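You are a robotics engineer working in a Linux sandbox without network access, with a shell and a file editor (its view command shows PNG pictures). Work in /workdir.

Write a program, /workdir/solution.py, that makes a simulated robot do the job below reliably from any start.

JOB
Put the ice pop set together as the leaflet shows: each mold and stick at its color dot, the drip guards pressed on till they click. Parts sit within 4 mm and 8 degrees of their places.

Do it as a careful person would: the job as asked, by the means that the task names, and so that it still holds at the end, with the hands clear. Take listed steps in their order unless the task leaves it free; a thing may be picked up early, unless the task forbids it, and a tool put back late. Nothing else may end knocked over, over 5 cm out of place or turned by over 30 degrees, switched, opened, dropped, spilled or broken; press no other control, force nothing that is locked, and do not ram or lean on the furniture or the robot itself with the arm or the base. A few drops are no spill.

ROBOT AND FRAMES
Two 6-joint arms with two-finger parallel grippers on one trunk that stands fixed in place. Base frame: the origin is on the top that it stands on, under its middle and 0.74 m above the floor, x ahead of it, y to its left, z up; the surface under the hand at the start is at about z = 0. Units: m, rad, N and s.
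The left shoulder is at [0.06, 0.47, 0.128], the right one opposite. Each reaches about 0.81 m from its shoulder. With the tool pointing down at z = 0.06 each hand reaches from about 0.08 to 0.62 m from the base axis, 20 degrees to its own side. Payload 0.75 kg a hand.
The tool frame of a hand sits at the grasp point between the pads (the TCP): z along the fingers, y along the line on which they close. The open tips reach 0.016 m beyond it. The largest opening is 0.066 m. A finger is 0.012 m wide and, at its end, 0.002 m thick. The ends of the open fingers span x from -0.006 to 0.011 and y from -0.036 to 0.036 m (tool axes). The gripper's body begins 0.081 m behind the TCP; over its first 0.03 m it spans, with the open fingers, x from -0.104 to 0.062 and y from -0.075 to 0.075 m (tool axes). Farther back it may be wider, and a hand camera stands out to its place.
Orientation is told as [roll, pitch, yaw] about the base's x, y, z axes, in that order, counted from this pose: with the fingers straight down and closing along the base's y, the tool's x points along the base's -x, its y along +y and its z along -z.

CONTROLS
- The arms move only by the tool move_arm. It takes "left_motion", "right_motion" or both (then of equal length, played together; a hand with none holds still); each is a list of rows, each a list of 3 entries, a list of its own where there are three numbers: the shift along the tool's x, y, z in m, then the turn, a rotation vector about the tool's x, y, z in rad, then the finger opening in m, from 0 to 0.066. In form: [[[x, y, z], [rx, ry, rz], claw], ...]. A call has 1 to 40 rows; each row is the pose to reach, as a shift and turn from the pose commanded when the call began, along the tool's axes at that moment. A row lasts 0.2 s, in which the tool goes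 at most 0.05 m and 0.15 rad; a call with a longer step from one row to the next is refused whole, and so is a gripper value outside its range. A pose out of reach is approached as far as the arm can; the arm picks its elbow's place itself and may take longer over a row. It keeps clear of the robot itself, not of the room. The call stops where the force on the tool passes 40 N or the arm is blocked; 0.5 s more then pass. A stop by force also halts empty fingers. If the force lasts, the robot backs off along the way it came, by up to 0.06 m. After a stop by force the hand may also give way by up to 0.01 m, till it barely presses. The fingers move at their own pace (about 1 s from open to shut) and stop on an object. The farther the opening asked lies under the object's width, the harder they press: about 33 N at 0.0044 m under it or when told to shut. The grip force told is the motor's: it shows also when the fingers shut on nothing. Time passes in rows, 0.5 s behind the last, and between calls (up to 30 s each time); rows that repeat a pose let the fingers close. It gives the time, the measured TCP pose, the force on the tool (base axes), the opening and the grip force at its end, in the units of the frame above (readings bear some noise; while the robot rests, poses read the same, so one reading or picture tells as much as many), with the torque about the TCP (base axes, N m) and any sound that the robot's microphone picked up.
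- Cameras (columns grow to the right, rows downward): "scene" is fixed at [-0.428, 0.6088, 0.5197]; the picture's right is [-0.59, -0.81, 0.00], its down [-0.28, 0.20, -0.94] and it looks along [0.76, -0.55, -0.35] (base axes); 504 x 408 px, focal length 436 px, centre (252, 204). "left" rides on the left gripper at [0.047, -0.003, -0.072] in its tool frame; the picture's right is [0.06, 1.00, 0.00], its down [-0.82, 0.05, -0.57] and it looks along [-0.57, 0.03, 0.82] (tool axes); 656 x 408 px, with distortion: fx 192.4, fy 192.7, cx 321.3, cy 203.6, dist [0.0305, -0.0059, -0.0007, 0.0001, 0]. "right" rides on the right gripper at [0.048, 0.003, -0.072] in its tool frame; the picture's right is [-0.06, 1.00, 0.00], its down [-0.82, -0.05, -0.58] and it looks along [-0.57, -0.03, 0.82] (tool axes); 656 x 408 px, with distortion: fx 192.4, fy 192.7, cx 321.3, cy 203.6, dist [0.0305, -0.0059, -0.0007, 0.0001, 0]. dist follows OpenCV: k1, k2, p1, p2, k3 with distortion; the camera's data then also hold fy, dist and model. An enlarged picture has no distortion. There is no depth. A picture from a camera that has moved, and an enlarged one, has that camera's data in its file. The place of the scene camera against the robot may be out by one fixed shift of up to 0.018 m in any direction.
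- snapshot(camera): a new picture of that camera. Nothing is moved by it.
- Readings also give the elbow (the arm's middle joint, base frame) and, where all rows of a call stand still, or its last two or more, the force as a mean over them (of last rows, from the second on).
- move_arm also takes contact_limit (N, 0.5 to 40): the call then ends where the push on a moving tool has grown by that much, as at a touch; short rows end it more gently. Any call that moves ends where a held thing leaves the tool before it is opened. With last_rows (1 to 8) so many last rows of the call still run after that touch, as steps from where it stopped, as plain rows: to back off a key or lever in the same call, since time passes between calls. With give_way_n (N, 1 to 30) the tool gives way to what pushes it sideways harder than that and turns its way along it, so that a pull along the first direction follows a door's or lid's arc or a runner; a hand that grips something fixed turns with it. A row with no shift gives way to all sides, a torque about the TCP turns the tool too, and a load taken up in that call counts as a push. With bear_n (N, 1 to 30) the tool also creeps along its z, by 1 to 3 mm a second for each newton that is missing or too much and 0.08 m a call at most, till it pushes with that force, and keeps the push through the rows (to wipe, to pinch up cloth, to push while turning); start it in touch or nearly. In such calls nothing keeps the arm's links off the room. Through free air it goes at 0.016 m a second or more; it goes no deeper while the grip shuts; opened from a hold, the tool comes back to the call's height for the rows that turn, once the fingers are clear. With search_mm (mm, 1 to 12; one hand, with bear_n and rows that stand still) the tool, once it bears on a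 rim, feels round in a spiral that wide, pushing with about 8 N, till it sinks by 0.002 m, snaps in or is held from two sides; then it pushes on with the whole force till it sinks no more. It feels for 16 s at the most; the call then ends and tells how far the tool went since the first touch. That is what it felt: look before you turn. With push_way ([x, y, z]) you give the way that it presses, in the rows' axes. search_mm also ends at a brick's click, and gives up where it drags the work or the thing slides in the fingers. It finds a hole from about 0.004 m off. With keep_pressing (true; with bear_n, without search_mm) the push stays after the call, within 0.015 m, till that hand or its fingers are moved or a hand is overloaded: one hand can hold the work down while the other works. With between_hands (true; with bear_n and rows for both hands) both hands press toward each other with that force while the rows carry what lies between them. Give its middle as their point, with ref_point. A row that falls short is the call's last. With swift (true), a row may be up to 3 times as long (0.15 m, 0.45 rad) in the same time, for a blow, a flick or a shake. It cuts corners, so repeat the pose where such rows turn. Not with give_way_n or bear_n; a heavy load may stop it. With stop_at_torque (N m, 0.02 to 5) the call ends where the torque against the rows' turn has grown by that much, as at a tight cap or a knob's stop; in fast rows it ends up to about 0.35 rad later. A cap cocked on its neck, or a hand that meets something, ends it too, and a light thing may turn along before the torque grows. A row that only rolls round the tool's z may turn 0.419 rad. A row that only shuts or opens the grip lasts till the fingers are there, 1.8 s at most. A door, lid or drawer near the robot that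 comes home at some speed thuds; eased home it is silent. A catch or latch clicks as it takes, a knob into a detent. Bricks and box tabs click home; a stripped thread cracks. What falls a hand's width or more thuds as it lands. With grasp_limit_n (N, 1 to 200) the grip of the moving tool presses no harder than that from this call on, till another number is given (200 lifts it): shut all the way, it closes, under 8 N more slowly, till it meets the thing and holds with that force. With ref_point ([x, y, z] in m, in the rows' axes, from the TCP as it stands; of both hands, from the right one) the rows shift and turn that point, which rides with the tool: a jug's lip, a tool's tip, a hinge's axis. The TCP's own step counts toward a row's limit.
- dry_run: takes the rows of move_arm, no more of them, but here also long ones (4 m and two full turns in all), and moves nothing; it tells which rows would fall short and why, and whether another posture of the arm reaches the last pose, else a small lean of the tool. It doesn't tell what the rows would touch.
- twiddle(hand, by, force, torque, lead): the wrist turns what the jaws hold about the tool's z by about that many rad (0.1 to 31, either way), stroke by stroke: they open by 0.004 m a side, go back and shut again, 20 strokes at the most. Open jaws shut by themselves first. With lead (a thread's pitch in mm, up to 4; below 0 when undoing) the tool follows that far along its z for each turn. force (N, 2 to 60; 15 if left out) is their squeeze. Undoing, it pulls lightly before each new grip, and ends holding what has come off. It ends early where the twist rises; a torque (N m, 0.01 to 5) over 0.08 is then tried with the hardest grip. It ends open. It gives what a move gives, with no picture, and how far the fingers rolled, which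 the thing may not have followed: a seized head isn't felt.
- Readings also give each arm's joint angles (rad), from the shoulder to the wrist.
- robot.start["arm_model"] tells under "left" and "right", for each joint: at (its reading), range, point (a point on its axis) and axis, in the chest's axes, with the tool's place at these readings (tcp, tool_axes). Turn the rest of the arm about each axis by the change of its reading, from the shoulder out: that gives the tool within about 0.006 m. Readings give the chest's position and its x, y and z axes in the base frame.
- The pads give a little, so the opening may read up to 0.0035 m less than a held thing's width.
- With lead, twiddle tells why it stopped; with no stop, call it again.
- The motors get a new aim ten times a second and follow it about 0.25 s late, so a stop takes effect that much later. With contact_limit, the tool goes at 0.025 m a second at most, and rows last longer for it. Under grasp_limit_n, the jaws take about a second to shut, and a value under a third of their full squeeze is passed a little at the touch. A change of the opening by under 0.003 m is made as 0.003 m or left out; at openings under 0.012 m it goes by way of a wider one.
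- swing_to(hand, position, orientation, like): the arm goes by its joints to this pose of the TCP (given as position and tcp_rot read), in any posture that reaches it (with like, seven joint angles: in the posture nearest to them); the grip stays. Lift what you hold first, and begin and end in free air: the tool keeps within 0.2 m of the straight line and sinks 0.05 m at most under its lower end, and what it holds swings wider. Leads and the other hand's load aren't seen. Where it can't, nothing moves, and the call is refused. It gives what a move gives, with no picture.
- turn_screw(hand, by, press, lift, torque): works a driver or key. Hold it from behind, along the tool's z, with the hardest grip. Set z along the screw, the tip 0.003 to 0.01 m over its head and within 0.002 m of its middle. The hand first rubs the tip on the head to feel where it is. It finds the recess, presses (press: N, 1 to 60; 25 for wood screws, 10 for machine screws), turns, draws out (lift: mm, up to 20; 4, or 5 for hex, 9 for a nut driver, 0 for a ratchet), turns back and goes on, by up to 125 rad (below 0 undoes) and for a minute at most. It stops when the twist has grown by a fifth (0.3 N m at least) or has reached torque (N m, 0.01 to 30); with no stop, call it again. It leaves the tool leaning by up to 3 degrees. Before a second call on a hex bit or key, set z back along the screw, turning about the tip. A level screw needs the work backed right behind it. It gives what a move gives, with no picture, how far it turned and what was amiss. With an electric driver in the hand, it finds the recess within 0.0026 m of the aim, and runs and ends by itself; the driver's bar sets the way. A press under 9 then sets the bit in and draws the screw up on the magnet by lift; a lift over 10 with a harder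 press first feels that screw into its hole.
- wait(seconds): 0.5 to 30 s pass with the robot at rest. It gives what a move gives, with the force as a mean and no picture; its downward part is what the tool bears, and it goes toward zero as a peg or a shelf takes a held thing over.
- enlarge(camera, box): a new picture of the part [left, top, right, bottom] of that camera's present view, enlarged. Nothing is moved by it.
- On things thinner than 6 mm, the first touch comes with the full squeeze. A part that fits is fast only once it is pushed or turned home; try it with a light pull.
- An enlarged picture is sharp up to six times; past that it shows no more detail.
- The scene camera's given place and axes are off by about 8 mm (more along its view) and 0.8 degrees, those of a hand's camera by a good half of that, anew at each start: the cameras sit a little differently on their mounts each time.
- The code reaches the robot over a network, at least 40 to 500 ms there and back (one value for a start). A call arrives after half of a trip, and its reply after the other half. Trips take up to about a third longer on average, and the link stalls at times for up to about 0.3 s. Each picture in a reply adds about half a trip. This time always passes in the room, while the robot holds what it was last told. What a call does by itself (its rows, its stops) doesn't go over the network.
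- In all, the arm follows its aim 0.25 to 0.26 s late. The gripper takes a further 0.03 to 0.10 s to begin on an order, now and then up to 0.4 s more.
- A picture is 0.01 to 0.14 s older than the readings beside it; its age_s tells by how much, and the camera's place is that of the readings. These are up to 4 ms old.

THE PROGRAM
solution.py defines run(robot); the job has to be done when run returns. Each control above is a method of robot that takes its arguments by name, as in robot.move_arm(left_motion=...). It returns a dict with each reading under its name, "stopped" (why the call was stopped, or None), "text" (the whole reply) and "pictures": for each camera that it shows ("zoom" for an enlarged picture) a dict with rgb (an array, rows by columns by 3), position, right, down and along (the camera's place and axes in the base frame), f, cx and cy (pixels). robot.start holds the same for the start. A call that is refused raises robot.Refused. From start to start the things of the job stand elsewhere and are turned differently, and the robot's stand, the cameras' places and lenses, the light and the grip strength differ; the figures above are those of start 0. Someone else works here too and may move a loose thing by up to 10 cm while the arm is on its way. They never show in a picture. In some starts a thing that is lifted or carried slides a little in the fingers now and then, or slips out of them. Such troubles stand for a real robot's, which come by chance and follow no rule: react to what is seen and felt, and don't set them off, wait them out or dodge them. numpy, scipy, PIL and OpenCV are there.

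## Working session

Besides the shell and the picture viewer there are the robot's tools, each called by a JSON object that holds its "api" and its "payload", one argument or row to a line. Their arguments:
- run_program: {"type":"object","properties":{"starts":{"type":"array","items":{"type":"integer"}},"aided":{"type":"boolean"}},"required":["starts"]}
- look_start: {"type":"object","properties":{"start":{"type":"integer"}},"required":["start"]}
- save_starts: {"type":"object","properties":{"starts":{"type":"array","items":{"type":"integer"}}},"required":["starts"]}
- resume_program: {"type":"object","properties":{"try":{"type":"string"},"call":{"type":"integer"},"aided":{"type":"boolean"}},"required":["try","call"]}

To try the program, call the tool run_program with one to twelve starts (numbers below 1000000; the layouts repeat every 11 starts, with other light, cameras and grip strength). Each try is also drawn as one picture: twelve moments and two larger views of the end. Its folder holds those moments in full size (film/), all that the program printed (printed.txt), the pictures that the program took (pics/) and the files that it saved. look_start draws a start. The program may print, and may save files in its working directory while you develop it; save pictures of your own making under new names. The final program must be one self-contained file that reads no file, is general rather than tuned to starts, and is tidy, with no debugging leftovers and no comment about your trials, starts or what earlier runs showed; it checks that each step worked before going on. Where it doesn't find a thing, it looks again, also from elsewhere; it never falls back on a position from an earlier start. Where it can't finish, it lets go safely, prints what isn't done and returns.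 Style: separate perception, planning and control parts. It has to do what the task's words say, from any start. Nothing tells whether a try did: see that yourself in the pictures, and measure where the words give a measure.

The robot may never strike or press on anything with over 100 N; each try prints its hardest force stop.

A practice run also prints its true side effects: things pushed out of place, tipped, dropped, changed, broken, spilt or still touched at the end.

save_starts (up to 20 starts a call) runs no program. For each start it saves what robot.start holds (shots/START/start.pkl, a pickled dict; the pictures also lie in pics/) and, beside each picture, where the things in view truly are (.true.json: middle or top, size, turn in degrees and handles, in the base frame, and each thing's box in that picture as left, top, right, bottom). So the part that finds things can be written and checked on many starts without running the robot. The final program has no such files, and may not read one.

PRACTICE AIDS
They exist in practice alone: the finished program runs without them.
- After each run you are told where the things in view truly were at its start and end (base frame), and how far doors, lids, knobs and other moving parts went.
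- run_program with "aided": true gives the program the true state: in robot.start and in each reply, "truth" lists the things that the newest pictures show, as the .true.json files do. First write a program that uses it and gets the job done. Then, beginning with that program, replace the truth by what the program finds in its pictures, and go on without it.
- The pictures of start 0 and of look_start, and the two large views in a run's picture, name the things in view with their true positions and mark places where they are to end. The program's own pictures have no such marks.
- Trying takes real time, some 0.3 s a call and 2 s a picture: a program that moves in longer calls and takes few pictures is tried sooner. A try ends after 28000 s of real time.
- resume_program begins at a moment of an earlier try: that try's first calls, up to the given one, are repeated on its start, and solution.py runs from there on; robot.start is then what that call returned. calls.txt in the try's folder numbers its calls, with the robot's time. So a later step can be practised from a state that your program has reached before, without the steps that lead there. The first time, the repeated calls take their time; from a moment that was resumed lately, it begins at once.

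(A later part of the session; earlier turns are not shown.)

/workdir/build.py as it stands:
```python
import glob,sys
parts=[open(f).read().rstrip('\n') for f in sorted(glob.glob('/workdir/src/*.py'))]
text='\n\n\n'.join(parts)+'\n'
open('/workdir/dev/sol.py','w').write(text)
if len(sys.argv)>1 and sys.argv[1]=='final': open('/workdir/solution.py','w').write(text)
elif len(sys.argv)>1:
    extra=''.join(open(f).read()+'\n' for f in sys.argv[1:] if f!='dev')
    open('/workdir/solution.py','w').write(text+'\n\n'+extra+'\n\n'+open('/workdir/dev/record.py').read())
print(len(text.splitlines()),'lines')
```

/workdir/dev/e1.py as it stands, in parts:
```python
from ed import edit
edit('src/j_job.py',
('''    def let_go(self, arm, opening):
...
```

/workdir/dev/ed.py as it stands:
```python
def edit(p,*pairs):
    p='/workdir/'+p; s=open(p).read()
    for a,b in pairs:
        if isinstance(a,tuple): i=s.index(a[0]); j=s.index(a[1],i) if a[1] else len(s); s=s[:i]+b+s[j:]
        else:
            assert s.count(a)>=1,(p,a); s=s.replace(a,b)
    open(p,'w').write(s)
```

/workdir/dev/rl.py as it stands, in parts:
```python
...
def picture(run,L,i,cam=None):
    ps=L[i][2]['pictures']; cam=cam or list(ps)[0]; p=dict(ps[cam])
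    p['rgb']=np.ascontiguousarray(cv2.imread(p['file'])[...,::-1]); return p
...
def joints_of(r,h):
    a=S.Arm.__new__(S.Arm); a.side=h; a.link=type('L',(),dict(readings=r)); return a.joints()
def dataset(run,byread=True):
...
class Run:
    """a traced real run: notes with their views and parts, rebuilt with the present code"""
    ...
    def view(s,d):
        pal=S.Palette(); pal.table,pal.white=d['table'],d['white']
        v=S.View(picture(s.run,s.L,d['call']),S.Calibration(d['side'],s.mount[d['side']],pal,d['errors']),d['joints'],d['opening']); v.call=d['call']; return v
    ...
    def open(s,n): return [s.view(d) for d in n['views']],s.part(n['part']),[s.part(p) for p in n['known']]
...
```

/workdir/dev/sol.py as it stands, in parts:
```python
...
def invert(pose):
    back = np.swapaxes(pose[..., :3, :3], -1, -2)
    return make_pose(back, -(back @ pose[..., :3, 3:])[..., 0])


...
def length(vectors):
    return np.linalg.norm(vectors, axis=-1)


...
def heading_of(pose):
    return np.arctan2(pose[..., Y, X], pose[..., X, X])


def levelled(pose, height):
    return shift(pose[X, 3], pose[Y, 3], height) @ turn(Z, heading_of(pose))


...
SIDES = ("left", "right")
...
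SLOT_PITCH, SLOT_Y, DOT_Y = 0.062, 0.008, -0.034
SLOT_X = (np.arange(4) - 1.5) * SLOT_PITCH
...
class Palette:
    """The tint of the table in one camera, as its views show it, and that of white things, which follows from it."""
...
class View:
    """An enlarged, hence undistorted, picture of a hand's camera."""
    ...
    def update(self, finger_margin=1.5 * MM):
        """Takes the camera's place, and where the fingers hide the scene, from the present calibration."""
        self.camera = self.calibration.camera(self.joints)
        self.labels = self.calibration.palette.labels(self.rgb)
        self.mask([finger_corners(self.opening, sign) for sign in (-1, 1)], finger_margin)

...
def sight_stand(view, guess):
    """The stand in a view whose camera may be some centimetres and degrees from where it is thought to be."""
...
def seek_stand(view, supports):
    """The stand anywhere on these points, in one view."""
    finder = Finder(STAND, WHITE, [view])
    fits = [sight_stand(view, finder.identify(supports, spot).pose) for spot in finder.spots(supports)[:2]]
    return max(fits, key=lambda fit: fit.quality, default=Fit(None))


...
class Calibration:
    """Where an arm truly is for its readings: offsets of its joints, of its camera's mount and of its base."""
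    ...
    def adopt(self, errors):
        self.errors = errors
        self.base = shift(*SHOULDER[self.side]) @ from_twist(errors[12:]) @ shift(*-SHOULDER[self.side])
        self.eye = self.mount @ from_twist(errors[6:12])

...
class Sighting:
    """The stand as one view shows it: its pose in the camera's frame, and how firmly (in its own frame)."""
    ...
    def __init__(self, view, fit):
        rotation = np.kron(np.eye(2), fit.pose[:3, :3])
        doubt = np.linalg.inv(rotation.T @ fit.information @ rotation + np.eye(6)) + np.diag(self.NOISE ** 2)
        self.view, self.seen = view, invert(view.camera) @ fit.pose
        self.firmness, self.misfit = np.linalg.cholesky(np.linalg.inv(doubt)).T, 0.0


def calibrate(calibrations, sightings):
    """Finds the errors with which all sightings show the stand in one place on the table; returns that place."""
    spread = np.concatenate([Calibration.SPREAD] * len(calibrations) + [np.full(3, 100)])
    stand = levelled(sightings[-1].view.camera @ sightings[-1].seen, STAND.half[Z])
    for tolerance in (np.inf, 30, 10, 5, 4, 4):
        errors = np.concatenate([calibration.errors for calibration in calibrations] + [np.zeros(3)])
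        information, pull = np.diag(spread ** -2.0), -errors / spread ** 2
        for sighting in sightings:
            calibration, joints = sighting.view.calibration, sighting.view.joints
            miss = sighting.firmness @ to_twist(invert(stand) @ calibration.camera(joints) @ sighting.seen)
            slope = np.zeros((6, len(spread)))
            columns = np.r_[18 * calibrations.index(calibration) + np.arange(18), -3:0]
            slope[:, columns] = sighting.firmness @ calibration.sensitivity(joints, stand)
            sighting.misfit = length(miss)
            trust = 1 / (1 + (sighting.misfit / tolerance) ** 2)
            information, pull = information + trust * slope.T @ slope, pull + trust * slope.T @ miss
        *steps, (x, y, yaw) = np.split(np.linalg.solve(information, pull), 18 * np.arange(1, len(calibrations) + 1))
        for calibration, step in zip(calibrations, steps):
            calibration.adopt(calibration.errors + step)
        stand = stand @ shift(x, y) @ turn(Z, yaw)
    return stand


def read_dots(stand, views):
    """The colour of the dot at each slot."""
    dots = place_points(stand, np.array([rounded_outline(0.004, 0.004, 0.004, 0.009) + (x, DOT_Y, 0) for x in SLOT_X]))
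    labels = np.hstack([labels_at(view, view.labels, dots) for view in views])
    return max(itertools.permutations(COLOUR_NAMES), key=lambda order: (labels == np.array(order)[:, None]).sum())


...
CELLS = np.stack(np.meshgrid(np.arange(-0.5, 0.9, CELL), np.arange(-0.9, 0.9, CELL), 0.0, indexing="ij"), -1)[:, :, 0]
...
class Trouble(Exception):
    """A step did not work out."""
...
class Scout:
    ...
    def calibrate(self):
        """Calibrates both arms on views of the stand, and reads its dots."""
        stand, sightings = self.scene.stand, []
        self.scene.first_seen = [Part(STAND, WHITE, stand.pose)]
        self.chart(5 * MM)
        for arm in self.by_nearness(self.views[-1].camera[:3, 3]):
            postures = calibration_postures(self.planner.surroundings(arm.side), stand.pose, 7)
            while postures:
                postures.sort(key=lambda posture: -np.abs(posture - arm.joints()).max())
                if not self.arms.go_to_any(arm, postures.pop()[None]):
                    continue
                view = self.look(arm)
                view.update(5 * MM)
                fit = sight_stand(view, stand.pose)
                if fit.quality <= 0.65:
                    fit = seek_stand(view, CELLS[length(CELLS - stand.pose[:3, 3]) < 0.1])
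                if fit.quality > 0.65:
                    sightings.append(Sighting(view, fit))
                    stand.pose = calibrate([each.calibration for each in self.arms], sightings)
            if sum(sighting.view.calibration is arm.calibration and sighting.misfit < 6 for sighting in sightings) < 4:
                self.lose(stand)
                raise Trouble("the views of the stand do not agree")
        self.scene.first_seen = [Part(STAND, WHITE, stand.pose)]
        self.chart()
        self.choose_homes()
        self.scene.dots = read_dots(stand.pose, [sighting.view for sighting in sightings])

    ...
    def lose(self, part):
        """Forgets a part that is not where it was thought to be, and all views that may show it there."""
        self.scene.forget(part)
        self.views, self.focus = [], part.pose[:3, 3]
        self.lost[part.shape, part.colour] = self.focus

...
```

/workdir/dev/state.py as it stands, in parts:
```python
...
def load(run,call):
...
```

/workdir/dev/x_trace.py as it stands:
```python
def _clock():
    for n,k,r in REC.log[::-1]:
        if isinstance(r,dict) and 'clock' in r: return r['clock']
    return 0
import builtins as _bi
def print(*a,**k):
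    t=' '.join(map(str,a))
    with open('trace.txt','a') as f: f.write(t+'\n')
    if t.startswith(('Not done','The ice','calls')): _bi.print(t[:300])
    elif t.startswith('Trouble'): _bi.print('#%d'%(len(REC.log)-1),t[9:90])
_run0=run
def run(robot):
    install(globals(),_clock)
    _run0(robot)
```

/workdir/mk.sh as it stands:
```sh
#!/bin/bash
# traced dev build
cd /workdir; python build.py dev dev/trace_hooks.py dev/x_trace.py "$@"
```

```bash
cd /workdir/dev; cat > /tmp/e3.py <<'E'
from ed import edit
edit('src/e_calibration.py',
("        self.view, self.seen = view, invert(view.camera) @ fit.pose\n","        self.view, self.seen, self.quality = view, invert(view.camera) @ fit.pose, fit.quality\n"),
('''def calibrate(calibrations, sightings):
    """Finds the errors with which all''','''def reconcile(calibrations, sightings):
    """Finds the errors with which all'''),
("def read_dots(",'''def calibrate(calibrations, sightings):
    """Reconciles the sightings; while that takes larger errors than an arm has, it drops the least clear one."""
    while sightings:
        stand = reconcile(calibrations, sightings)
        if all(length(calibration.errors / calibration.SPREAD) < 6 for calibration in calibrations):
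            return stand
        sightings.remove(min(sightings, key=lambda sighting: sighting.quality))
        for calibration in calibrations:
            calibration.adopt(np.zeros(18))
    return None


def read_dots('''))
edit('src/j_job.py',
(("                if fit.quality <= 0.65:\n                    fit = seek_stand","            if sum(sighting.view.calibration"),
'''                if fit.quality < 0.8:
                    fit = max(fit, seek_stand(view, CELLS[length(CELLS - stand.pose[:3, 3]) < 0.1]), key=lambda fit: fit.quality)
                if fit.quality > 0.68:
                    sightings.append(Sighting(view, fit))
                    pose = calibrate([each.calibration for each in self.arms], sightings)
                    stand.pose = stand.pose if pose is None else pose
'''),
("                self.lose(stand)\n                raise Trouble(\"the views","                arm.calibration.adopt(np.zeros(18))\n                self.lose(stand)\n                raise Trouble(\"the views"))
E
PYTHONPATH=. python /tmp/e3.py && python ../build.py; cat > t101.py <<'E'
import rl,sys,numpy as np,sol as S
from sol import *
R=rl.Run('026_start17'); cal,V,truth=rl.dataset('026_start17') if 0 else (None,None,None)
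n=[n for n in R.notes if n['call']==36 and n['q']>.7][0]; d=n['views'][0]
pal=Palette(); pal.table,pal.white=d['table'],d['white']
cal={h:Calibration(h,R.mount[h],pal) for h in SIDES}
for mode in (0,1):
  stand=levelled(n['pose'],.009); sg=[]; [c.adopt(np.zeros(18)) for c in cal.values()]
  for c in range(38,52,2):
    r=R.L[c-1][2]; v=View(rl.picture(R.run,R.L,c),cal['right'],rl.joints_of(r,'right'),r['right_opening']); v.update(.005)
    fit=sight_stand(v,stand); q0=fit.quality
    if fit.quality<(.8,0)[mode]: fit=max(fit,seek_stand(v,CELLS[length(CELLS-stand[:3,3])<.1]),key=lambda f:f.quality)
    if fit.quality>(.68,.6)[mode]:
        sg.append(Sighting(v,fit)); p=calibrate(list(cal.values()),sg); stand=stand if p is None else p
    print(c,'q %.2f -> %.2f'%(q0,fit.quality),len(sg),np.round(stand[:3,3]*1e3),round(np.degrees(heading_of(stand))),'norm %.1f'%length(cal['right'].errors/Calibration.SPREAD),[round(s.misfit,1) for s in sg])
E
python t101.py
```

```text
2328 lines
38 q 0.80 -> 0.80 1 [  36. -232.    9.] -117 norm 2.3 [np.float64(0.4)]
40 q 0.88 -> 0.88 1 [  90. -124.    9.] -117 norm 2.3 [np.float64(0.2)]
42 q 0.92 -> 0.92 2 [  97. -110.    9.] -120 norm 3.6 [np.float64(0.6), np.float64(0.4)]
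44 q 0.89 -> 0.89 3 [  97. -110.    9.] -120 norm 3.7 [np.float64(1.0), np.float64(0.7), np.float64(0.9)]
46 q 0.94 -> 0.94 4 [  98. -109.    9.] -120 norm 3.7 [np.float64(1.4), np.float64(1.3), np.float64(1.8), np.float64(1.0)]
48 q 0.87 -> 0.87 5 [  99. -109.    9.] -120 norm 3.7 [np.float64(1.6), np.float64(1.3), np.float64(1.6), np.float64(1.4), np.float64(0.7)]
50 q 0.92 -> 0.92 6 [  98. -109.    9.] -120 norm 3.7 [np.float64(1.6), np.float64(1.5), np.float64(1.5), np.float64(1.4), np.float64(1.1), np.float64(1.2)]
38 q 0.80 -> 0.80 1 [  36. -232.    9.] -117 norm 2.3 [np.float64(0.4)]
40 q 0.88 -> 0.88 1 [  90. -124.    9.] -117 norm 2.3 [np.float64(0.2)]
42 q 0.92 -> 0.92 2 [  97. -110.    9.] -120 norm 3.6 [np.float64(0.6), np.float64(0.4)]
44 q 0.89 -> 0.89 3 [  97. -110.    9.] -120 norm 3.7 [np.float64(1.0), np.float64(0.7), np.float64(0.9)]
46 q 0.94 -> 0.94 4 [  98. -109.    9.] -120 norm 3.7 [np.float64(1.4), np.float64(1.3), np.float64(1.8), np.float64(1.0)]
48 q 0.87 -> 0.87 5 [  99. -109.    9.] -120 norm 3.7 [np.float64(1.6), np.float64(1.3), np.float64(1.6), np.float64(1.4), np.float64(0.7)]
50 q 0.92 -> 0.92 6 [  98. -109.    9.] -120 norm 3.7 [np.float64(1.6), np.float64(1.5), np.float64(1.5), np.float64(1.4), np.float64(1.1), np.float64(1.2)]
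```

```bash
cd /workdir/dev; cat > /tmp/e4.py <<'E'
from ed import edit
edit('src/e_calibration.py',
("self.view, self.seen, self.quality = view, invert(view.camera) @ fit.pose, fit.quality\n","self.view, self.seen, self.clarity = view, invert(view.camera) @ fit.pose, fit.quality * fit.support\n"),
("key=lambda sighting: sighting.quality))","key=lambda sighting: sighting.clarity))"))
E
PYTHONPATH=. python /tmp/e4.py && python ../build.py; cat > endcheck.py <<'E'
"""endcheck.py RUN : newest truth of each part relative to its place on the stand (aided runs)"""
import pickle,glob,sys,numpy as np
from sol import SLOT_X,SLOT_Y
for d in sorted(glob.glob('/workdir/runs/%s_start*'%sys.argv[1])):
    L=pickle.load(open(d+'/log.pkl','rb'))
    T=max((r['truth'] for n,k,r in L[-25:] if isinstance(r,dict) and r.get('truth')),key=lambda T:sum(t['centre'][2]>.08 and 'stick' in t['name'] for t in T)*100+len(T))
    st=[t for t in T if t['name']=='ice pop stand'][0]; a=np.radians(st['yaw']); Rm=np.array([[np.cos(a),np.sin(a)],[-np.sin(a),np.cos(a)]]); out=d[14:].ljust(12)
    for nm,z in(('mold',.049),('guard',.096),('stick',.085)):
        e=[];g=[]
        for t in T:
            if t['name'].endswith(nm):
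                p=Rm@(np.array(t['centre'][:2])-st['centre'][:2]); e.append(1e3*min(np.linalg.norm([p[0]-x,p[1]-SLOT_Y,t['centre'][2]-z]) for x in SLOT_X)); g.append(max(abs((t['yaw']-st['yaw']+90)%180-90),t['tilt']))
        out+=' | %s %s ang %d'%(nm,' '.join('%.1f'%x for x in e),max(g,default=0))
    print(out)
E
python endcheck.py 026; python - <<'E'
import pickle
L=pickle.load(open('/workdir/runs/026_start6/log.pkl','rb'))
print([r['truth'] for n,k,r in L if isinstance(r,dict) and r.get('truth')][-1][:3])
E
```

```text
2328 lines
026_start10  | mold 0.6 0.5 1.0 0.8 ang 0 | guard 0.5 0.6 0.8 1.0 ang 1 | stick 1.1 365.8 1.0 1.6 ang 55
026_start14  | mold 1.0 1.3 0.5 1.1 ang 0 | guard 1.3 1.0 0.5 1.1 ang 1 | stick 0.4 1.0 206.3 1.1 ang 81
026_start17  | mold 1.1 1.0 0.0 0.2 ang 0 | guard 1.0 0.2 1.1 0.0 ang 1 | stick 1.1 1.0 0.0 324.0 ang 69
026_start21  | mold 0.6 0.6 0.1 0.6 ang 0 | guard 0.6 0.6 0.6 0.1 ang 1 | stick 1.0 366.3 0.1 1.4 ang 53
026_start23  | mold 0.5 0.7 0.5 1.0 ang 0 | guard 0.7 0.5 0.5 1.0 ang 1 | stick 0.6 0.5 169.9 0.3 ang 65
026_start24  | mold 0.2 0.1 0.2 0.3 ang 0 | guard 0.3 0.2 0.1 0.2 ang 1 | stick 0.9 430.8 0.2 0.3 ang 69
026_start26  | mold 1.1 1.0 0.6 0.4 ang 0 | guard 0.4 1.1 1.0 0.6 ang 1 | stick 1.1 0.1 1.6 0.4 ang 1
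026_start27  | mold 0.8 0.3 0.3 0.8 ang 0 | guard 0.8 0.3 0.3 0.8 ang 0 | stick 0.4 0.3 121.5 0.8 ang 87
026_start28  | mold 0.5 0.2 1.4 1.5 ang 0 | guard 1.4 0.5 0.2 1.5 ang 1 | stick 0.5 79.1 1.4 1.5 ang 2
026_start30  | mold 1.0 0.3 0.9 1.1 ang 0 | guard 0.9 0.3 1.1 1.0 ang 1 | stick 1.0 1.1 198.7 1.1 ang 84
026_start33  | mold 0.6 0.6 1.0 0.9 ang 0 | guard 1.0 0.6 0.6 0.9 ang 0 | stick 0.5 0.6 1.0 261.8 ang 17
026_start6   | mold 0.5 0.2 1.0 0.8 ang 0 | guard 0.2 0.8 0.5 1.0 ang 1 | stick 0.5 82.0 1.0 1.2 ang 2
[{'name': 'ice pop stand', 'centre': [0.095, -0.108, 0.009], 'size': [0.26, 0.1, 0.018], 'yaw': -119.0, 'tilt': 0, 'foot_top_z': [0.0, 0.019]}, {'name': 'ice pop mold', 'centre': [0.147, -0.031, 0.049], 'size': [0.028, 0.05, 0.09], 'yaw': 61.0, 'tilt': 0, 'foot_top_z': [0.004, 0.094]}, {'name': 'ice pop stick', 'centre': [0.147, -0.031, 0.085], 'size': [0.01, 0.022, 0.112], 'yaw': 62.0, 'tilt': 0, 'foot_top_z': [0.029, 0.141]}]
```

```bash
cd /workdir; ./mk.sh; rm -rf src_027; cp -r src src_027; df -h /workdir | tail -1; du -sh runs
```

```text
2328 lines
/dev/vda        252G  5.2G   76G   7% /
3.2G	runs
```

{"api": "run_program", "payload": {
  "starts": [34,35,36,37,38,39,40,41,42,43,44,45],
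  "aided": true
}}

```text
start 34: the program ran to its end; ended at 1135 s after 484 calls; force stops 0; side effects: none; picture: runs/027_start34/film.png
truly, at the start (base frame, m): ice pop stand middle [0.22, -0.049, 0.009], turned 155.0 degrees; ice pop mold middle [0.367, 0.343, 0.012], turned -92.0 degrees; ice pop stick middle [0.356, -0.315, 0.064], turned -91.0 degrees; ice pop mold middle [0.128, 0.093, 0.012], turned -162.0 degrees; ice pop stick middle [0.354, -0.442, 0.064], turned -91.0 degrees; ice pop mold middle [0.304, 0.122, 0.053], turned 87.0 degrees; ice pop stick middle [0.357, -0.253, 0.064], turned -91.0 degrees; ice pop mold middle [0.123, 0.218, 0.012], turned 12.0 degrees; ice pop stick middle [0.355, -0.38, 0.064], turned -91.0 degrees; drip guard middle [0.252, -0.253, 0.017], turned -91.0 degrees; drip guard middle [0.251, -0.315, 0.017], turned -91.0 degrees; drip guard middle [0.25, -0.377, 0.017], turned -91.0 degrees; drip guard middle [0.215, -0.46, 0.017], turned -64.0 degrees; stick board middle [0.3, -0.347, 0.022], turned -91.0 degrees; leaflet middle [0.578, -0.444, 0.133], turned -89.0 degrees; mold board middle [0.295, 0.197, 0.012], turned -88.0 degrees
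truly, at the end (base frame, m): ice pop stand middle [0.221, -0.048, 0.009], turned 154.0 degrees; ice pop mold middle [0.301, -0.095, 0.049], turned 155.0 degrees; ice pop stick middle [0.301, -0.095, 0.085], turned -26.0 degrees; ice pop mold middle [0.246, -0.069, 0.049], turned -25.0 degrees; ice pop stick middle [0.246, -0.069, 0.085], turned -25.0 degrees; ice pop mold middle [0.19, -0.042, 0.049], turned -25.0 degrees; ice pop stick middle [0.19, -0.042, 0.085], turned 155.0 degrees; ice pop mold middle [0.134, -0.015, 0.049], turned -25.0 degrees; ice pop stick middle [0.134, -0.015, 0.085], turned -24.0 degrees; drip guard middle [0.301, -0.095, 0.096], turned 155.0 degrees; drip guard middle [0.19, -0.042, 0.096], turned 155.0 degrees; drip guard middle [0.246, -0.069, 0.096], turned 155.0 degrees; drip guard middle [0.134, -0.015, 0.096], turned -25.0 degrees; stick board middle [0.3, -0.347, 0.022], turned -91.0 degrees; leaflet middle [0.578, -0.444, 0.133], turned -89.0 degrees; mold board middle [0.295, 0.197, 0.012], turned -88.0 degrees
The ice pop set is put together.
calls 485 real 1839 s in calls 1580 s

start 35: the program ran to its end; ended at 1125 s after 510 calls; force stops 0; side effects: none; picture: runs/027_start35/film.png
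truly, at the start (base frame, m): ice pop stand middle [0.212, -0.047, 0.009], turned 18.0 degrees; ice pop mold middle [0.402, 0.286, 0.053], turned -115.0 degrees; ice pop stick middle [0.367, -0.316, 0.064], turned -92.0 degrees; ice pop mold middle [0.257, 0.151, 0.053], turned -86.0 degrees; ice pop stick middle [0.362, -0.442, 0.064], turned -92.0 degrees; ice pop mold middle [0.361, 0.069, 0.012], turned -91.0 degrees; ice pop stick middle [0.37, -0.254, 0.064], turned -92.0 degrees; ice pop mold middle [0.301, 0.271, 0.053], turned -178.0 degrees; ice pop stick middle [0.365, -0.38, 0.064], turned -92.0 degrees; drip guard middle [0.305, -0.218, 0.015], turned -174.0 degrees; drip guard middle [0.262, -0.313, 0.017], turned -92.0 degrees; drip guard middle [0.217, -0.388, 0.017], turned 167.0 degrees; drip guard middle [0.23, -0.47, 0.015], turned -121.0 degrees; stick board middle [0.311, -0.346, 0.022], turned -92.0 degrees; mold board middle [0.305, 0.197, 0.012], turned -86.0 degrees; leaflet middle [0.576, -0.462, 0.133], turned -87.0 degrees
truly, at the end (base frame, m): ice pop stand middle [0.212, -0.046, 0.009], turned 18.0 degrees; ice pop mold middle [0.122, -0.067, 0.049], turned -162.0 degrees; ice pop stick middle [0.122, -0.067, 0.085], turned 18.0 degrees; ice pop mold middle [0.18, -0.048, 0.049], turned 18.0 degrees; ice pop stick middle [0.18, -0.048, 0.085], turned 18.0 degrees; ice pop mold middle [0.239, -0.029, 0.049], turned -162.0 degrees; ice pop stick middle [0.239, -0.029, 0.085], turned 17.0 degrees; ice pop mold middle [0.298, -0.011, 0.049], turned -162.0 degrees; ice pop stick middle [0.298, -0.011, 0.085], turned 17.0 degrees; drip guard middle [0.298, -0.011, 0.096], turned -162.0 degrees; drip guard middle [0.239, -0.029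, 0.096], turned -162.0 degrees; drip guard middle [0.18, -0.048, 0.096], turned -162.0 degrees; drip guard middle [0.122, -0.067, 0.096], turned -162.0 degrees; stick board middle [0.311, -0.346, 0.022], turned -92.0 degrees; leaflet middle [0.576, -0.462, 0.133], turned -87.0 degrees; mold board middle [0.305, 0.197, 0.012], turned -86.0 degrees
#48 the stand is nowhere to be seen.
The ice pop set is put together.
calls 511 real 1835 s in calls 1584 s

start 36: the program ran to its end; ended at 933 s after 461 calls; force stops 0; side effects: none; picture: runs/027_start36/film.png
truly, at the start (base frame, m): ice pop stand middle [0.226, -0.001, 0.009], turned -164.0 degrees; ice pop mold middle [0.352, 0.292, 0.053], turned -90.0 degrees; ice pop stick middle [0.357, -0.245, 0.064], turned -82.0 degrees; ice pop mold middle [0.203, 0.2, 0.053], turned 169.0 degrees; ice pop stick middle [0.374, -0.37, 0.064], turned -82.0 degrees; ice pop mold middle [0.401, 0.183, 0.053], turned 142.0 degrees; ice pop stick middle [0.348, -0.184, 0.064], turned -82.0 degrees; ice pop mold middle [0.285, 0.332, 0.053], turned 71.0 degrees; ice pop stick middle [0.366, -0.309, 0.064], turned -82.0 degrees; drip guard middle [0.244, -0.2, 0.017], turned -82.0 degrees; drip guard middle [0.253, -0.261, 0.017], turned -82.0 degrees; drip guard middle [0.262, -0.322, 0.017], turned -82.0 degrees; drip guard middle [0.211, -0.407, 0.012], turned -166.0 degrees; stick board middle [0.307, -0.285, 0.022], turned -82.0 degrees; mold board middle [0.3, 0.25, 0.012], turned -90.0 degrees; leaflet middle [0.566, -0.409, 0.133], turned -94.0 degrees
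truly, at the end (base frame, m): ice pop stand middle [0.226, -0.002, 0.009], turned -164.0 degrees; ice pop mold middle [0.318, 0.015, 0.049], turned 16.0 degrees; ice pop stick middle [0.318, 0.015, 0.085], turned 16.0 degrees; ice pop mold middle [0.258, -0.001, 0.049], turned -164.0 degrees; ice pop stick middle [0.258, -0.001, 0.085], turned 15.0 degrees; ice pop mold middle [0.198, -0.018, 0.049], turned -164.0 degrees; ice pop stick middle [0.198, -0.018, 0.085], turned -164.0 degrees; ice pop mold middle [0.138, -0.035, 0.049], turned 16.0 degrees; ice pop stick middle [0.138, -0.035, 0.085], turned 16.0 degrees; drip guard middle [0.138, -0.035, 0.096], turned -164.0 degrees; drip guard middle [0.198, -0.018, 0.096], turned 16.0 degrees; drip guard middle [0.318, 0.015, 0.096], turned 16.0 degrees; drip guard middle [0.258, -0.001, 0.096], turned 16.0 degrees; stick board middle [0.307, -0.285, 0.022], turned -82.0 degrees; mold board middle [0.3, 0.25, 0.012], turned -90.0 degrees; leaflet middle [0.566, -0.409, 0.133], turned -94.0 degrees
#119 the part does not go in.
#154 the part does not go in.
#388 the part does not go in.
The ice pop set is put together.
calls 462 real 1625 s in calls 1363 s

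start 37: the program ran to its end; ended at 879 s after 409 calls; force stops 0; side effects: none; picture: runs/027_start37/film.png
truly, at the start (base frame, m): ice pop stand middle [0.269, -0.061, 0.009], turned 106.0 degrees; ice pop mold middle [0.273, 0.276, 0.053], turned -153.0 degrees; ice pop stick middle [0.35, -0.318, 0.064], turned -90.0 degrees; ice pop mold middle [0.238, 0.081, 0.026], turned 106.0 degrees; ice pop stick middle [0.35, -0.444, 0.064], turned -90.0 degrees; ice pop mold middle [0.344, 0.153, 0.053], turned -82.0 degrees; ice pop stick middle [0.35, -0.256, 0.064], turned -90.0 degrees; ice pop mold middle [0.192, 0.205, 0.053], turned -90.0 degrees; ice pop stick middle [0.35, -0.382, 0.064], turned -90.0 degrees; drip guard middle [0.245, -0.257, 0.017], turned -90.0 degrees; drip guard middle [0.245, -0.319, 0.017], turned -90.0 degrees; drip guard middle [0.234, -0.375, 0.017], turned 101.0 degrees; drip guard middle [0.245, -0.443, 0.017], turned -90.0 degrees; mold board middle [0.279, 0.221, 0.012], turned -76.0 degrees; stick board middle [0.295, -0.35, 0.022], turned -90.0 degrees; leaflet middle [0.57, -0.456, 0.133], turned -87.0 degrees
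truly, at the end (base frame, m): ice pop stand middle [0.269, -0.061, 0.009], turned 106.0 degrees; ice pop mold middle [0.287, -0.153, 0.049], turned -74.0 degrees; ice pop stick middle [0.287, -0.153, 0.085], turned -74.0 degrees; ice pop mold middle [0.27, -0.093, 0.049], turned -74.0 degrees; ice pop stick middle [0.27, -0.093, 0.085], turned 105.0 degrees; ice pop mold middle [0.252, -0.033, 0.049], turned -73.0 degrees; ice pop stick middle [0.252, -0.034, 0.085], turned 107.0 degrees; ice pop mold middle [0.235, 0.026, 0.049], turned -74.0 degrees; ice pop stick middle [0.235, 0.026, 0.085], turned -73.0 degrees; drip guard middle [0.252, -0.033, 0.096], turned -73.0 degrees; drip guard middle [0.27, -0.093, 0.096], turned 106.0 degrees; drip guard middle [0.235, 0.026, 0.096], turned -73.0 degrees; drip guard middle [0.287, -0.153, 0.096], turned 106.0 degrees; stick board middle [0.295, -0.35, 0.022], turned -90.0 degrees; mold board middle [0.279, 0.221, 0.012], turned -76.0 degrees; leaflet middle [0.57, -0.456, 0.133], turned -87.0 degrees
The ice pop set is put together.
calls 410 real 1582 s in calls 1351 s

start 38: the program ran to its end; ended at 921 s after 437 calls; force stops 0; side effects: none; picture: runs/027_start38/film.png
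truly, at the start (base frame, m): ice pop stand middle [0.215, -0.132, 0.009], turned 178.0 degrees; ice pop mold middle [0.38, 0.284, 0.053], turned 110.0 degrees; ice pop stick middle [0.36, -0.311, 0.064], turned -90.0 degrees; ice pop mold middle [0.197, 0.13, 0.053], turned 179.0 degrees; ice pop stick middle [0.361, -0.438, 0.064], turned -90.0 degrees; ice pop mold middle [0.321, 0.042, 0.012], turned -86.0 degrees; ice pop stick middle [0.36, -0.249, 0.064], turned -90.0 degrees; ice pop mold middle [0.234, 0.208, 0.053], turned -104.0 degrees; ice pop stick middle [0.36, -0.376, 0.064], turned -90.0 degrees; drip guard middle [0.255, -0.251, 0.017], turned -90.0 degrees; drip guard middle [0.255, -0.313, 0.017], turned -90.0 degrees; drip guard middle [0.255, -0.375, 0.017], turned -90.0 degrees; drip guard middle [0.195, -0.466, 0.013], turned -3.0 degrees; stick board middle [0.305, -0.344, 0.022], turned -90.0 degrees; leaflet middle [0.548, -0.417, 0.133], turned -95.0 degrees; mold board middle [0.3, 0.2, 0.012], turned -90.0 degrees
truly, at the end (base frame, m): ice pop stand middle [0.215, -0.131, 0.009], turned 178.0 degrees; ice pop mold middle [0.308, -0.143, 0.049], turned -2.0 degrees; ice pop stick middle [0.307, -0.143, 0.085], turned -1.0 degrees; ice pop mold middle [0.246, -0.141, 0.049], turned 178.0 degrees; ice pop stick middle [0.246, -0.141, 0.085], turned -2.0 degrees; ice pop mold middle [0.184, -0.138, 0.049], turned 178.0 degrees; ice pop stick middle [0.184, -0.138, 0.085], turned 178.0 degrees; ice pop mold middle [0.121, -0.136, 0.049], turned 178.0 degrees; ice pop stick middle [0.121, -0.136, 0.085], turned -3.0 degrees; drip guard middle [0.308, -0.143, 0.096], turned -2.0 degrees; drip guard middle [0.184, -0.138, 0.096],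 turned 178.0 degrees; drip guard middle [0.246, -0.141, 0.096], turned 178.0 degrees; drip guard middle [0.121, -0.136, 0.096], turned 177.0 degrees; stick board middle [0.304, -0.344, 0.022], turned -90.0 degrees; leaflet middle [0.548, -0.417, 0.133], turned -95.0 degrees; mold board middle [0.3, 0.2, 0.012], turned -90.0 degrees
The ice pop set is put together.
calls 438 real 1589 s in calls 1348 s

start 39: the program ran to its end; ended at 1164 s after 513 calls; force stops 0; side effects: none; picture: runs/027_start39/film.png
truly, at the start (base frame, m): ice pop stand middle [0.098, -0.107, 0.009], turned -119.0 degrees; ice pop mold middle [-0.118, 0.321, 0.012], turned -56.0 degrees; ice pop stick middle [0.358, -0.19, 0.064], turned -49.0 degrees; ice pop mold middle [0.05, 0.048, 0.023], turned 46.0 degrees; ice pop stick middle [0.44, -0.286, 0.064], turned -49.0 degrees; ice pop mold middle [0.126, 0.137, 0.012], turned -24.0 degrees; ice pop stick middle [0.318, -0.143, 0.064], turned -49.0 degrees; ice pop mold middle [-0.137, 0.127, 0.053], turned -44.0 degrees; ice pop stick middle [0.4, -0.239, 0.064], turned -49.0 degrees; drip guard middle [0.206, -0.225, 0.017], turned -169.0 degrees; drip guard middle [0.279, -0.259, 0.017], turned -49.0 degrees; drip guard middle [0.319, -0.306, 0.017], turned -49.0 degrees; drip guard middle [0.36, -0.353, 0.017], turned -49.0 degrees; stick board middle [0.337, -0.25, 0.022], turned -49.0 degrees; leaflet middle [0.549, -0.099, 0.133], turned -48.0 degrees
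truly, at the end (base frame, m): ice pop stand middle [0.098, -0.108, 0.009], turned -120.0 degrees; ice pop mold middle [0.15, -0.03, 0.049], turned -120.0 degrees; ice pop stick middle [0.15, -0.03, 0.085], turned -120.0 degrees; ice pop mold middle [0.12, -0.084, 0.049], turned -120.0 degrees; ice pop stick middle [0.12, -0.084, 0.085], turned 60.0 degrees; ice pop mold middle [0.089, -0.138, 0.049], turned -120.0 degrees; ice pop stick middle [0.089, -0.138, 0.085], turned 61.0 degrees; ice pop mold middle [0.059, -0.192, 0.049], turned 60.0 degrees; ice pop stick middle [0.059, -0.192, 0.085], turned 62.0 degrees; drip guard middle [0.089, -0.138, 0.096], turned -119.0 degrees; drip guard middle [0.15, -0.03, 0.096], turned -119.0 degrees; drip guard middle [0.12, -0.084, 0.096], turned -118.0 degrees; drip guard middle [0.059, -0.192, 0.096], turned 61.0 degrees; stick board middle [0.337, -0.249, 0.022], turned -49.0 degrees
#110 the right arm has no free way.
#111 the right arm has no free way.
#112 the right arm has no free way.
#113 the right arm has no free way.
The ice pop set is put together.
calls 514 real 1894 s in calls 1642 s

start 40: the program ran to its end; ended at 1111 s after 431 calls; force stops 0; side effects: none; picture: runs/027_start40/film.png
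truly, at the start (base frame, m): ice pop stand middle [0.214, -0.045, 0.009], turned 88.0 degrees; ice pop mold middle [0.268, 0.36, 0.012], turned -58.0 degrees; ice pop stick middle [0.362, -0.308, 0.064], turned -94.0 degrees; ice pop mold middle [0.246, 0.204, 0.053], turned 65.0 degrees; ice pop stick middle [0.354, -0.434, 0.064], turned -94.0 degrees; ice pop mold middle [0.356, 0.124, 0.053], turned 98.0 degrees; ice pop stick middle [0.366, -0.246, 0.064], turned -94.0 degrees; ice pop mold middle [0.207, 0.27, 0.053], turned -45.0 degrees; ice pop stick middle [0.358, -0.372, 0.064], turned -94.0 degrees; drip guard middle [0.261, -0.24, 0.017], turned -94.0 degrees; drip guard middle [0.223, -0.31, 0.017], turned -89.0 degrees; drip guard middle [0.193, -0.378, 0.014], turned -35.0 degrees; drip guard middle [0.283, -0.448, 0.017], turned -86.0 degrees; stick board middle [0.305, -0.336, 0.022], turned -94.0 degrees; leaflet middle [0.573, -0.399, 0.133], turned -90.0 degrees; mold board middle [0.3, 0.2, 0.012], turned -90.0 degrees
truly, at the end (base frame, m): ice pop stand middle [0.214, -0.045, 0.009], turned 89.0 degrees; ice pop mold middle [0.205, -0.137, 0.049], turned 89.0 degrees; ice pop stick middle [0.205, -0.138, 0.085], turned 90.0 degrees; ice pop mold middle [0.206, -0.075, 0.049], turned 89.0 degrees; ice pop stick middle [0.207, -0.075, 0.085], turned 90.0 degrees; ice pop mold middle [0.207, -0.013, 0.049], turned -91.0 degrees; ice pop stick middle [0.207, -0.014, 0.085], turned -90.0 degrees; ice pop mold middle [0.208, 0.049, 0.049], turned 89.0 degrees; ice pop stick middle [0.208, 0.049, 0.085], turned -90.0 degrees; drip guard middle [0.208, 0.049, 0.096], turned -91.0 degrees; drip guard middle [0.205, -0.137, 0.096], turned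 90.0 degrees; drip guard middle [0.207, -0.013, 0.096], turned -91.0 degrees; drip guard middle [0.206, -0.075, 0.096], turned 89.0 degrees; stick board middle [0.305, -0.337, 0.022], turned -94.0 degrees; leaflet middle [0.573, -0.399, 0.133], turned -90.0 degrees; mold board middle [0.3, 0.2, 0.012], turned -90.0 degrees
The ice pop set is put together.
calls 432 real 1794 s in calls 1536 s

start 41: the program ran to its end; ended at 1098 s after 515 calls; force stops 0; side effects: none; picture: runs/027_start41/film.png
truly, at the start (base frame, m): ice pop stand middle [0.225, -0.063, 0.009], turned -2.0 degrees; ice pop mold middle [0.401, 0.336, 0.012], turned 71.0 degrees; ice pop stick middle [0.348, -0.313, 0.064], turned -86.0 degrees; ice pop mold middle [0.204, 0.142, 0.053], turned 62.0 degrees; ice pop stick middle [0.358, -0.439, 0.064], turned -86.0 degrees; ice pop mold middle [0.346, 0.037, 0.023], turned -14.0 degrees; ice pop stick middle [0.344, -0.251, 0.064], turned -86.0 degrees; ice pop mold middle [0.268, 0.29, 0.053], turned -97.0 degrees; ice pop stick middle [0.353, -0.377, 0.064], turned -86.0 degrees; drip guard middle [0.288, -0.217, 0.012], turned 95.0 degrees; drip guard middle [0.244, -0.322, 0.017], turned -86.0 degrees; drip guard middle [0.248, -0.383, 0.017], turned -86.0 degrees; drip guard middle [0.222, -0.45, 0.017], turned 74.0 degrees; leaflet middle [0.546, -0.445, 0.133], turned -92.0 degrees; stick board middle [0.296, -0.349, 0.022], turned -86.0 degrees; mold board middle [0.315, 0.203, 0.012], turned -97.0 degrees
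truly, at the end (base frame, m): ice pop stand middle [0.226, -0.063, 0.009], turned -2.0 degrees; ice pop mold middle [0.133, -0.052, 0.049], turned 178.0 degrees; ice pop stick middle [0.133, -0.052, 0.085], turned 178.0 degrees; ice pop mold middle [0.195, -0.054, 0.049], turned -2.0 degrees; ice pop stick middle [0.195, -0.054, 0.085], turned -2.0 degrees; ice pop mold middle [0.257, -0.056, 0.049], turned 178.0 degrees; ice pop stick middle [0.257, -0.057, 0.085], turned 179.0 degrees; ice pop mold middle [0.32, -0.057, 0.049], turned 178.0 degrees; ice pop stick middle [0.32, -0.058, 0.085], turned -2.0 degrees; drip guard middle [0.32, -0.057, 0.096], turned 179.0 degrees; drip guard middle [0.195, -0.054, 0.096], turned 178.0 degrees; drip guard middle [0.257, -0.056, 0.096], turned 178.0 degrees; drip guard middle [0.133, -0.052, 0.096], turned 178.0 degrees; stick board middle [0.295, -0.349, 0.022], turned -86.0 degrees; leaflet middle [0.546, -0.445, 0.133], turned -92.0 degrees; mold board middle [0.315, 0.203, 0.012], turned -97.0 degrees
#175 the orange mold is not in line.
#186 the part does not go in.
#209 the orange mold is not in line.
The ice pop set is put together.
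calls 516 real 1856 s in calls 1577 s

start 42: the program ran to its end; ended at 1132 s after 491 calls; force stops 0; side effects: none; picture: runs/027_start42/film.png
truly, at the start (base frame, m): ice pop stand middle [0.216, -0.113, 0.009], turned 162.0 degrees; ice pop mold middle [0.477, 0.217, 0.023], turned -84.0 degrees; ice pop stick middle [0.355, -0.319, 0.064], turned -93.0 degrees; ice pop mold middle [0.25, 0.117, 0.053], turned -89.0 degrees; ice pop stick middle [0.347, -0.446, 0.064], turned -93.0 degrees; ice pop mold middle [0.358, 0.046, 0.012], turned 86.0 degrees; ice pop stick middle [0.359, -0.258, 0.064], turned -93.0 degrees; ice pop mold middle [0.301, 0.362, 0.023], turned -3.0 degrees; ice pop stick middle [0.351, -0.384, 0.064], turned -93.0 degrees; drip guard middle [0.194, -0.25, 0.014], turned 91.0 degrees; drip guard middle [0.25, -0.314, 0.017], turned -93.0 degrees; drip guard middle [0.223, -0.38, 0.017], turned -86.0 degrees; drip guard middle [0.24, -0.463, 0.017], turned -11.0 degrees; stick board middle [0.298, -0.348, 0.022], turned -93.0 degrees; leaflet middle [0.546, -0.428, 0.133], turned -92.0 degrees; mold board middle [0.3, 0.2, 0.012], turned -90.0 degrees
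truly, at the end (base frame, m): ice pop stand middle [0.215, -0.114, 0.009], turned 162.0 degrees; ice pop mold middle [0.301, -0.15, 0.049], turned -18.0 degrees; ice pop stick middle [0.301, -0.15, 0.085], turned -19.0 degrees; ice pop mold middle [0.241, -0.131, 0.049], turned -18.0 degrees; ice pop stick middle [0.241, -0.131, 0.085], turned -19.0 degrees; ice pop mold middle [0.182, -0.112, 0.049], turned -18.0 degrees; ice pop stick middle [0.183, -0.112, 0.085], turned -17.0 degrees; ice pop mold middle [0.123, -0.093, 0.049], turned 162.0 degrees; ice pop stick middle [0.123, -0.093, 0.085], turned -18.0 degrees; drip guard middle [0.301, -0.15, 0.096], turned 162.0 degrees; drip guard middle [0.182, -0.112, 0.096], turned 162.0 degrees; drip guard middle [0.241, -0.131, 0.096], turned 161.0 degrees; drip guard middle [0.123, -0.093, 0.096], turned 162.0 degrees; stick board middle [0.298, -0.349, 0.022], turned -94.0 degrees; leaflet middle [0.546, -0.428, 0.133], turned -92.0 degrees; mold board middle [0.3, 0.2, 0.012], turned -90.0 degrees
#229 the red mold is not where it was.
#287 the drip guard is not where it was.
The ice pop set is put together.
calls 492 real 1883 s in calls 1602 s

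start 43: the program ran to its end; ended at 1003 s after 462 calls; force stops 0; side effects: none; picture: runs/027_start43/film.png
truly, at the start (base frame, m): ice pop stand middle [0.215, -0.088, 0.009], turned -143.0 degrees; ice pop mold middle [0.314, 0.271, 0.053], turned -85.0 degrees; ice pop stick middle [0.349, -0.328, 0.064], turned -90.0 degrees; ice pop mold middle [0.127, 0.19, 0.012], turned -10.0 degrees; ice pop stick middle [0.349, -0.455, 0.064], turned -90.0 degrees; ice pop mold middle [0.325, 0.042, 0.023], turned -138.0 degrees; ice pop stick middle [0.349, -0.266, 0.064], turned -90.0 degrees; ice pop mold middle [0.183, 0.345, 0.012], turned 101.0 degrees; ice pop stick middle [0.349, -0.393, 0.064], turned -90.0 degrees; drip guard middle [0.206, -0.253, 0.017], turned -90.0 degrees; drip guard middle [0.244, -0.329, 0.017], turned -90.0 degrees; drip guard middle [0.244, -0.391, 0.017], turned -90.0 degrees; drip guard middle [0.2, -0.463, 0.017], turned 109.0 degrees; leaflet middle [0.541, -0.405, 0.133], turned -83.0 degrees; stick board middle [0.294, -0.36, 0.022], turned -90.0 degrees; mold board middle [0.3, 0.2, 0.012], turned -90.0 degrees
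truly, at the end (base frame, m): ice pop stand middle [0.216, -0.086, 0.009], turned -143.0 degrees; ice pop mold middle [0.295, -0.038, 0.049], turned 37.0 degrees; ice pop stick middle [0.295, -0.037, 0.085], turned 37.0 degrees; ice pop mold middle [0.246, -0.074, 0.049], turned -143.0 degrees; ice pop stick middle [0.245, -0.075, 0.085], turned 37.0 degrees; ice pop mold middle [0.196, -0.111, 0.049], turned 37.0 degrees; ice pop stick middle [0.196, -0.111, 0.085], turned 34.0 degrees; ice pop mold middle [0.147, -0.149, 0.049], turned 37.0 degrees; ice pop stick middle [0.148, -0.149, 0.085], turned 36.0 degrees; drip guard middle [0.246, -0.074, 0.096], turned -143.0 degrees; drip guard middle [0.295, -0.038, 0.096], turned 37.0 degrees; drip guard middle [0.147, -0.149, 0.096], turned 37.0 degrees; drip guard middle [0.196, -0.111, 0.096], turned -144.0 degrees; stick board middle [0.293, -0.359, 0.022], turned -90.0 degrees; leaflet middle [0.541, -0.405, 0.133], turned -83.0 degrees; mold board middle [0.3, 0.2, 0.012], turned -90.0 degrees
The ice pop set is put together.
calls 463 real 1702 s in calls 1453 s

start 44: the program ran to its end; ended at 1117 s after 449 calls; force stops 0; side effects: none; picture: runs/027_start44/film.png
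truly, at the start (base frame, m): ice pop stand middle [0.239, -0.046, 0.009], turned 107.0 degrees; ice pop mold middle [0.472, 0.299, 0.012], turned -170.0 degrees; ice pop stick middle [0.35, -0.318, 0.064], turned -90.0 degrees; ice pop mold middle [0.216, 0.189, 0.053], turned 94.0 degrees; ice pop stick middle [0.35, -0.444, 0.064], turned -90.0 degrees; ice pop mold middle [0.352, 0.158, 0.053], turned -90.0 degrees; ice pop stick middle [0.35, -0.256, 0.064], turned -90.0 degrees; ice pop mold middle [0.275, 0.279, 0.053], turned -139.0 degrees; ice pop stick middle [0.35, -0.382, 0.064], turned -90.0 degrees; drip guard middle [0.262, -0.239, 0.017], turned -179.0 degrees; drip guard middle [0.245, -0.319, 0.017], turned -90.0 degrees; drip guard middle [0.285, -0.392, 0.017], turned -124.0 degrees; drip guard middle [0.201, -0.482, 0.013], turned -109.0 degrees; mold board middle [0.3, 0.2, 0.012], turned -90.0 degrees; stick board middle [0.295, -0.35, 0.022], turned -90.0 degrees; leaflet middle [0.554, -0.396, 0.133], turned -89.0 degrees
truly, at the end (base frame, m): ice pop stand middle [0.24, -0.046, 0.009], turned 107.0 degrees; ice pop mold middle [0.259, -0.138, 0.049], turned 107.0 degrees; ice pop stick middle [0.259, -0.138, 0.085], turned -74.0 degrees; ice pop mold middle [0.242, -0.078, 0.049], turned 107.0 degrees; ice pop stick middle [0.241, -0.078, 0.085], turned -73.0 degrees; ice pop mold middle [0.223, -0.019, 0.049], turned 107.0 degrees; ice pop stick middle [0.223, -0.019, 0.085], turned 106.0 degrees; ice pop mold middle [0.205, 0.04, 0.049], turned 107.0 degrees; ice pop stick middle [0.205, 0.04, 0.085], turned -72.0 degrees; drip guard middle [0.223, -0.019, 0.096], turned 107.0 degrees; drip guard middle [0.205, 0.04, 0.096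], turned -73.0 degrees; drip guard middle [0.259, -0.138, 0.096], turned 106.0 degrees; drip guard middle [0.242, -0.078, 0.096], turned 107.0 degrees; stick board middle [0.295, -0.35, 0.022], turned -90.0 degrees; leaflet middle [0.554, -0.396, 0.133], turned -89.0 degrees; mold board middle [0.3, 0.2, 0.012], turned -90.0 degrees
The ice pop set is put together.
calls 450 real 1825 s in calls 1561 s

start 45: the program ran to its end; ended at 991 s after 485 calls; force stops 0; side effects: none; picture: runs/027_start45/film.png
truly, at the start (base frame, m): ice pop stand middle [0.22, -0.049, 0.009], turned 155.0 degrees; ice pop mold middle [0.367, 0.343, 0.012], turned -92.0 degrees; ice pop stick middle [0.356, -0.315, 0.064], turned -91.0 degrees; ice pop mold middle [0.128, 0.093, 0.012], turned -162.0 degrees; ice pop stick middle [0.354, -0.442, 0.064], turned -91.0 degrees; ice pop mold middle [0.304, 0.122, 0.053], turned 87.0 degrees; ice pop stick middle [0.357, -0.253, 0.064], turned -91.0 degrees; ice pop mold middle [0.123, 0.218, 0.012], turned 12.0 degrees; ice pop stick middle [0.355, -0.38, 0.064], turned -91.0 degrees; drip guard middle [0.252, -0.253, 0.017], turned -91.0 degrees; drip guard middle [0.251, -0.315, 0.017], turned -91.0 degrees; drip guard middle [0.25, -0.377, 0.017], turned -91.0 degrees; drip guard middle [0.215, -0.46, 0.017], turned -64.0 degrees; mold board middle [0.295, 0.197, 0.012], turned -88.0 degrees; stick board middle [0.3, -0.347, 0.022], turned -91.0 degrees; leaflet middle [0.578, -0.444, 0.133], turned -89.0 degrees
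truly, at the end (base frame, m): ice pop stand middle [0.22, -0.048, 0.009], turned 155.0 degrees; ice pop mold middle [0.3, -0.095, 0.049], turned 155.0 degrees; ice pop stick middle [0.3, -0.095, 0.085], turned -25.0 degrees; ice pop mold middle [0.244, -0.068, 0.049], turned -25.0 degrees; ice pop stick middle [0.244, -0.068, 0.085], turned -26.0 degrees; ice pop mold middle [0.188, -0.042, 0.049], turned 154.0 degrees; ice pop stick middle [0.188, -0.042, 0.085], turned 154.0 degrees; ice pop mold middle [0.132, -0.015, 0.049], turned 154.0 degrees; ice pop stick middle [0.132, -0.015, 0.085], turned -25.0 degrees; drip guard middle [0.244, -0.068, 0.096], turned 154.0 degrees; drip guard middle [0.188, -0.042, 0.096], turned 154.0 degrees; drip guard middle [0.132, -0.015, 0.096], turned 155.0 degrees; drip guard middle [0.3, -0.095, 0.096], turned -25.0 degrees; stick board middle [0.3, -0.347, 0.022], turned -91.0 degrees; leaflet middle [0.578, -0.444, 0.133], turned -89.0 degrees; mold board middle [0.295, 0.197, 0.012], turned -88.0 degrees
#154 the blue mold does not sit right.
The ice pop set is put together.
calls 486 real 1743 s in calls 1506 s
```

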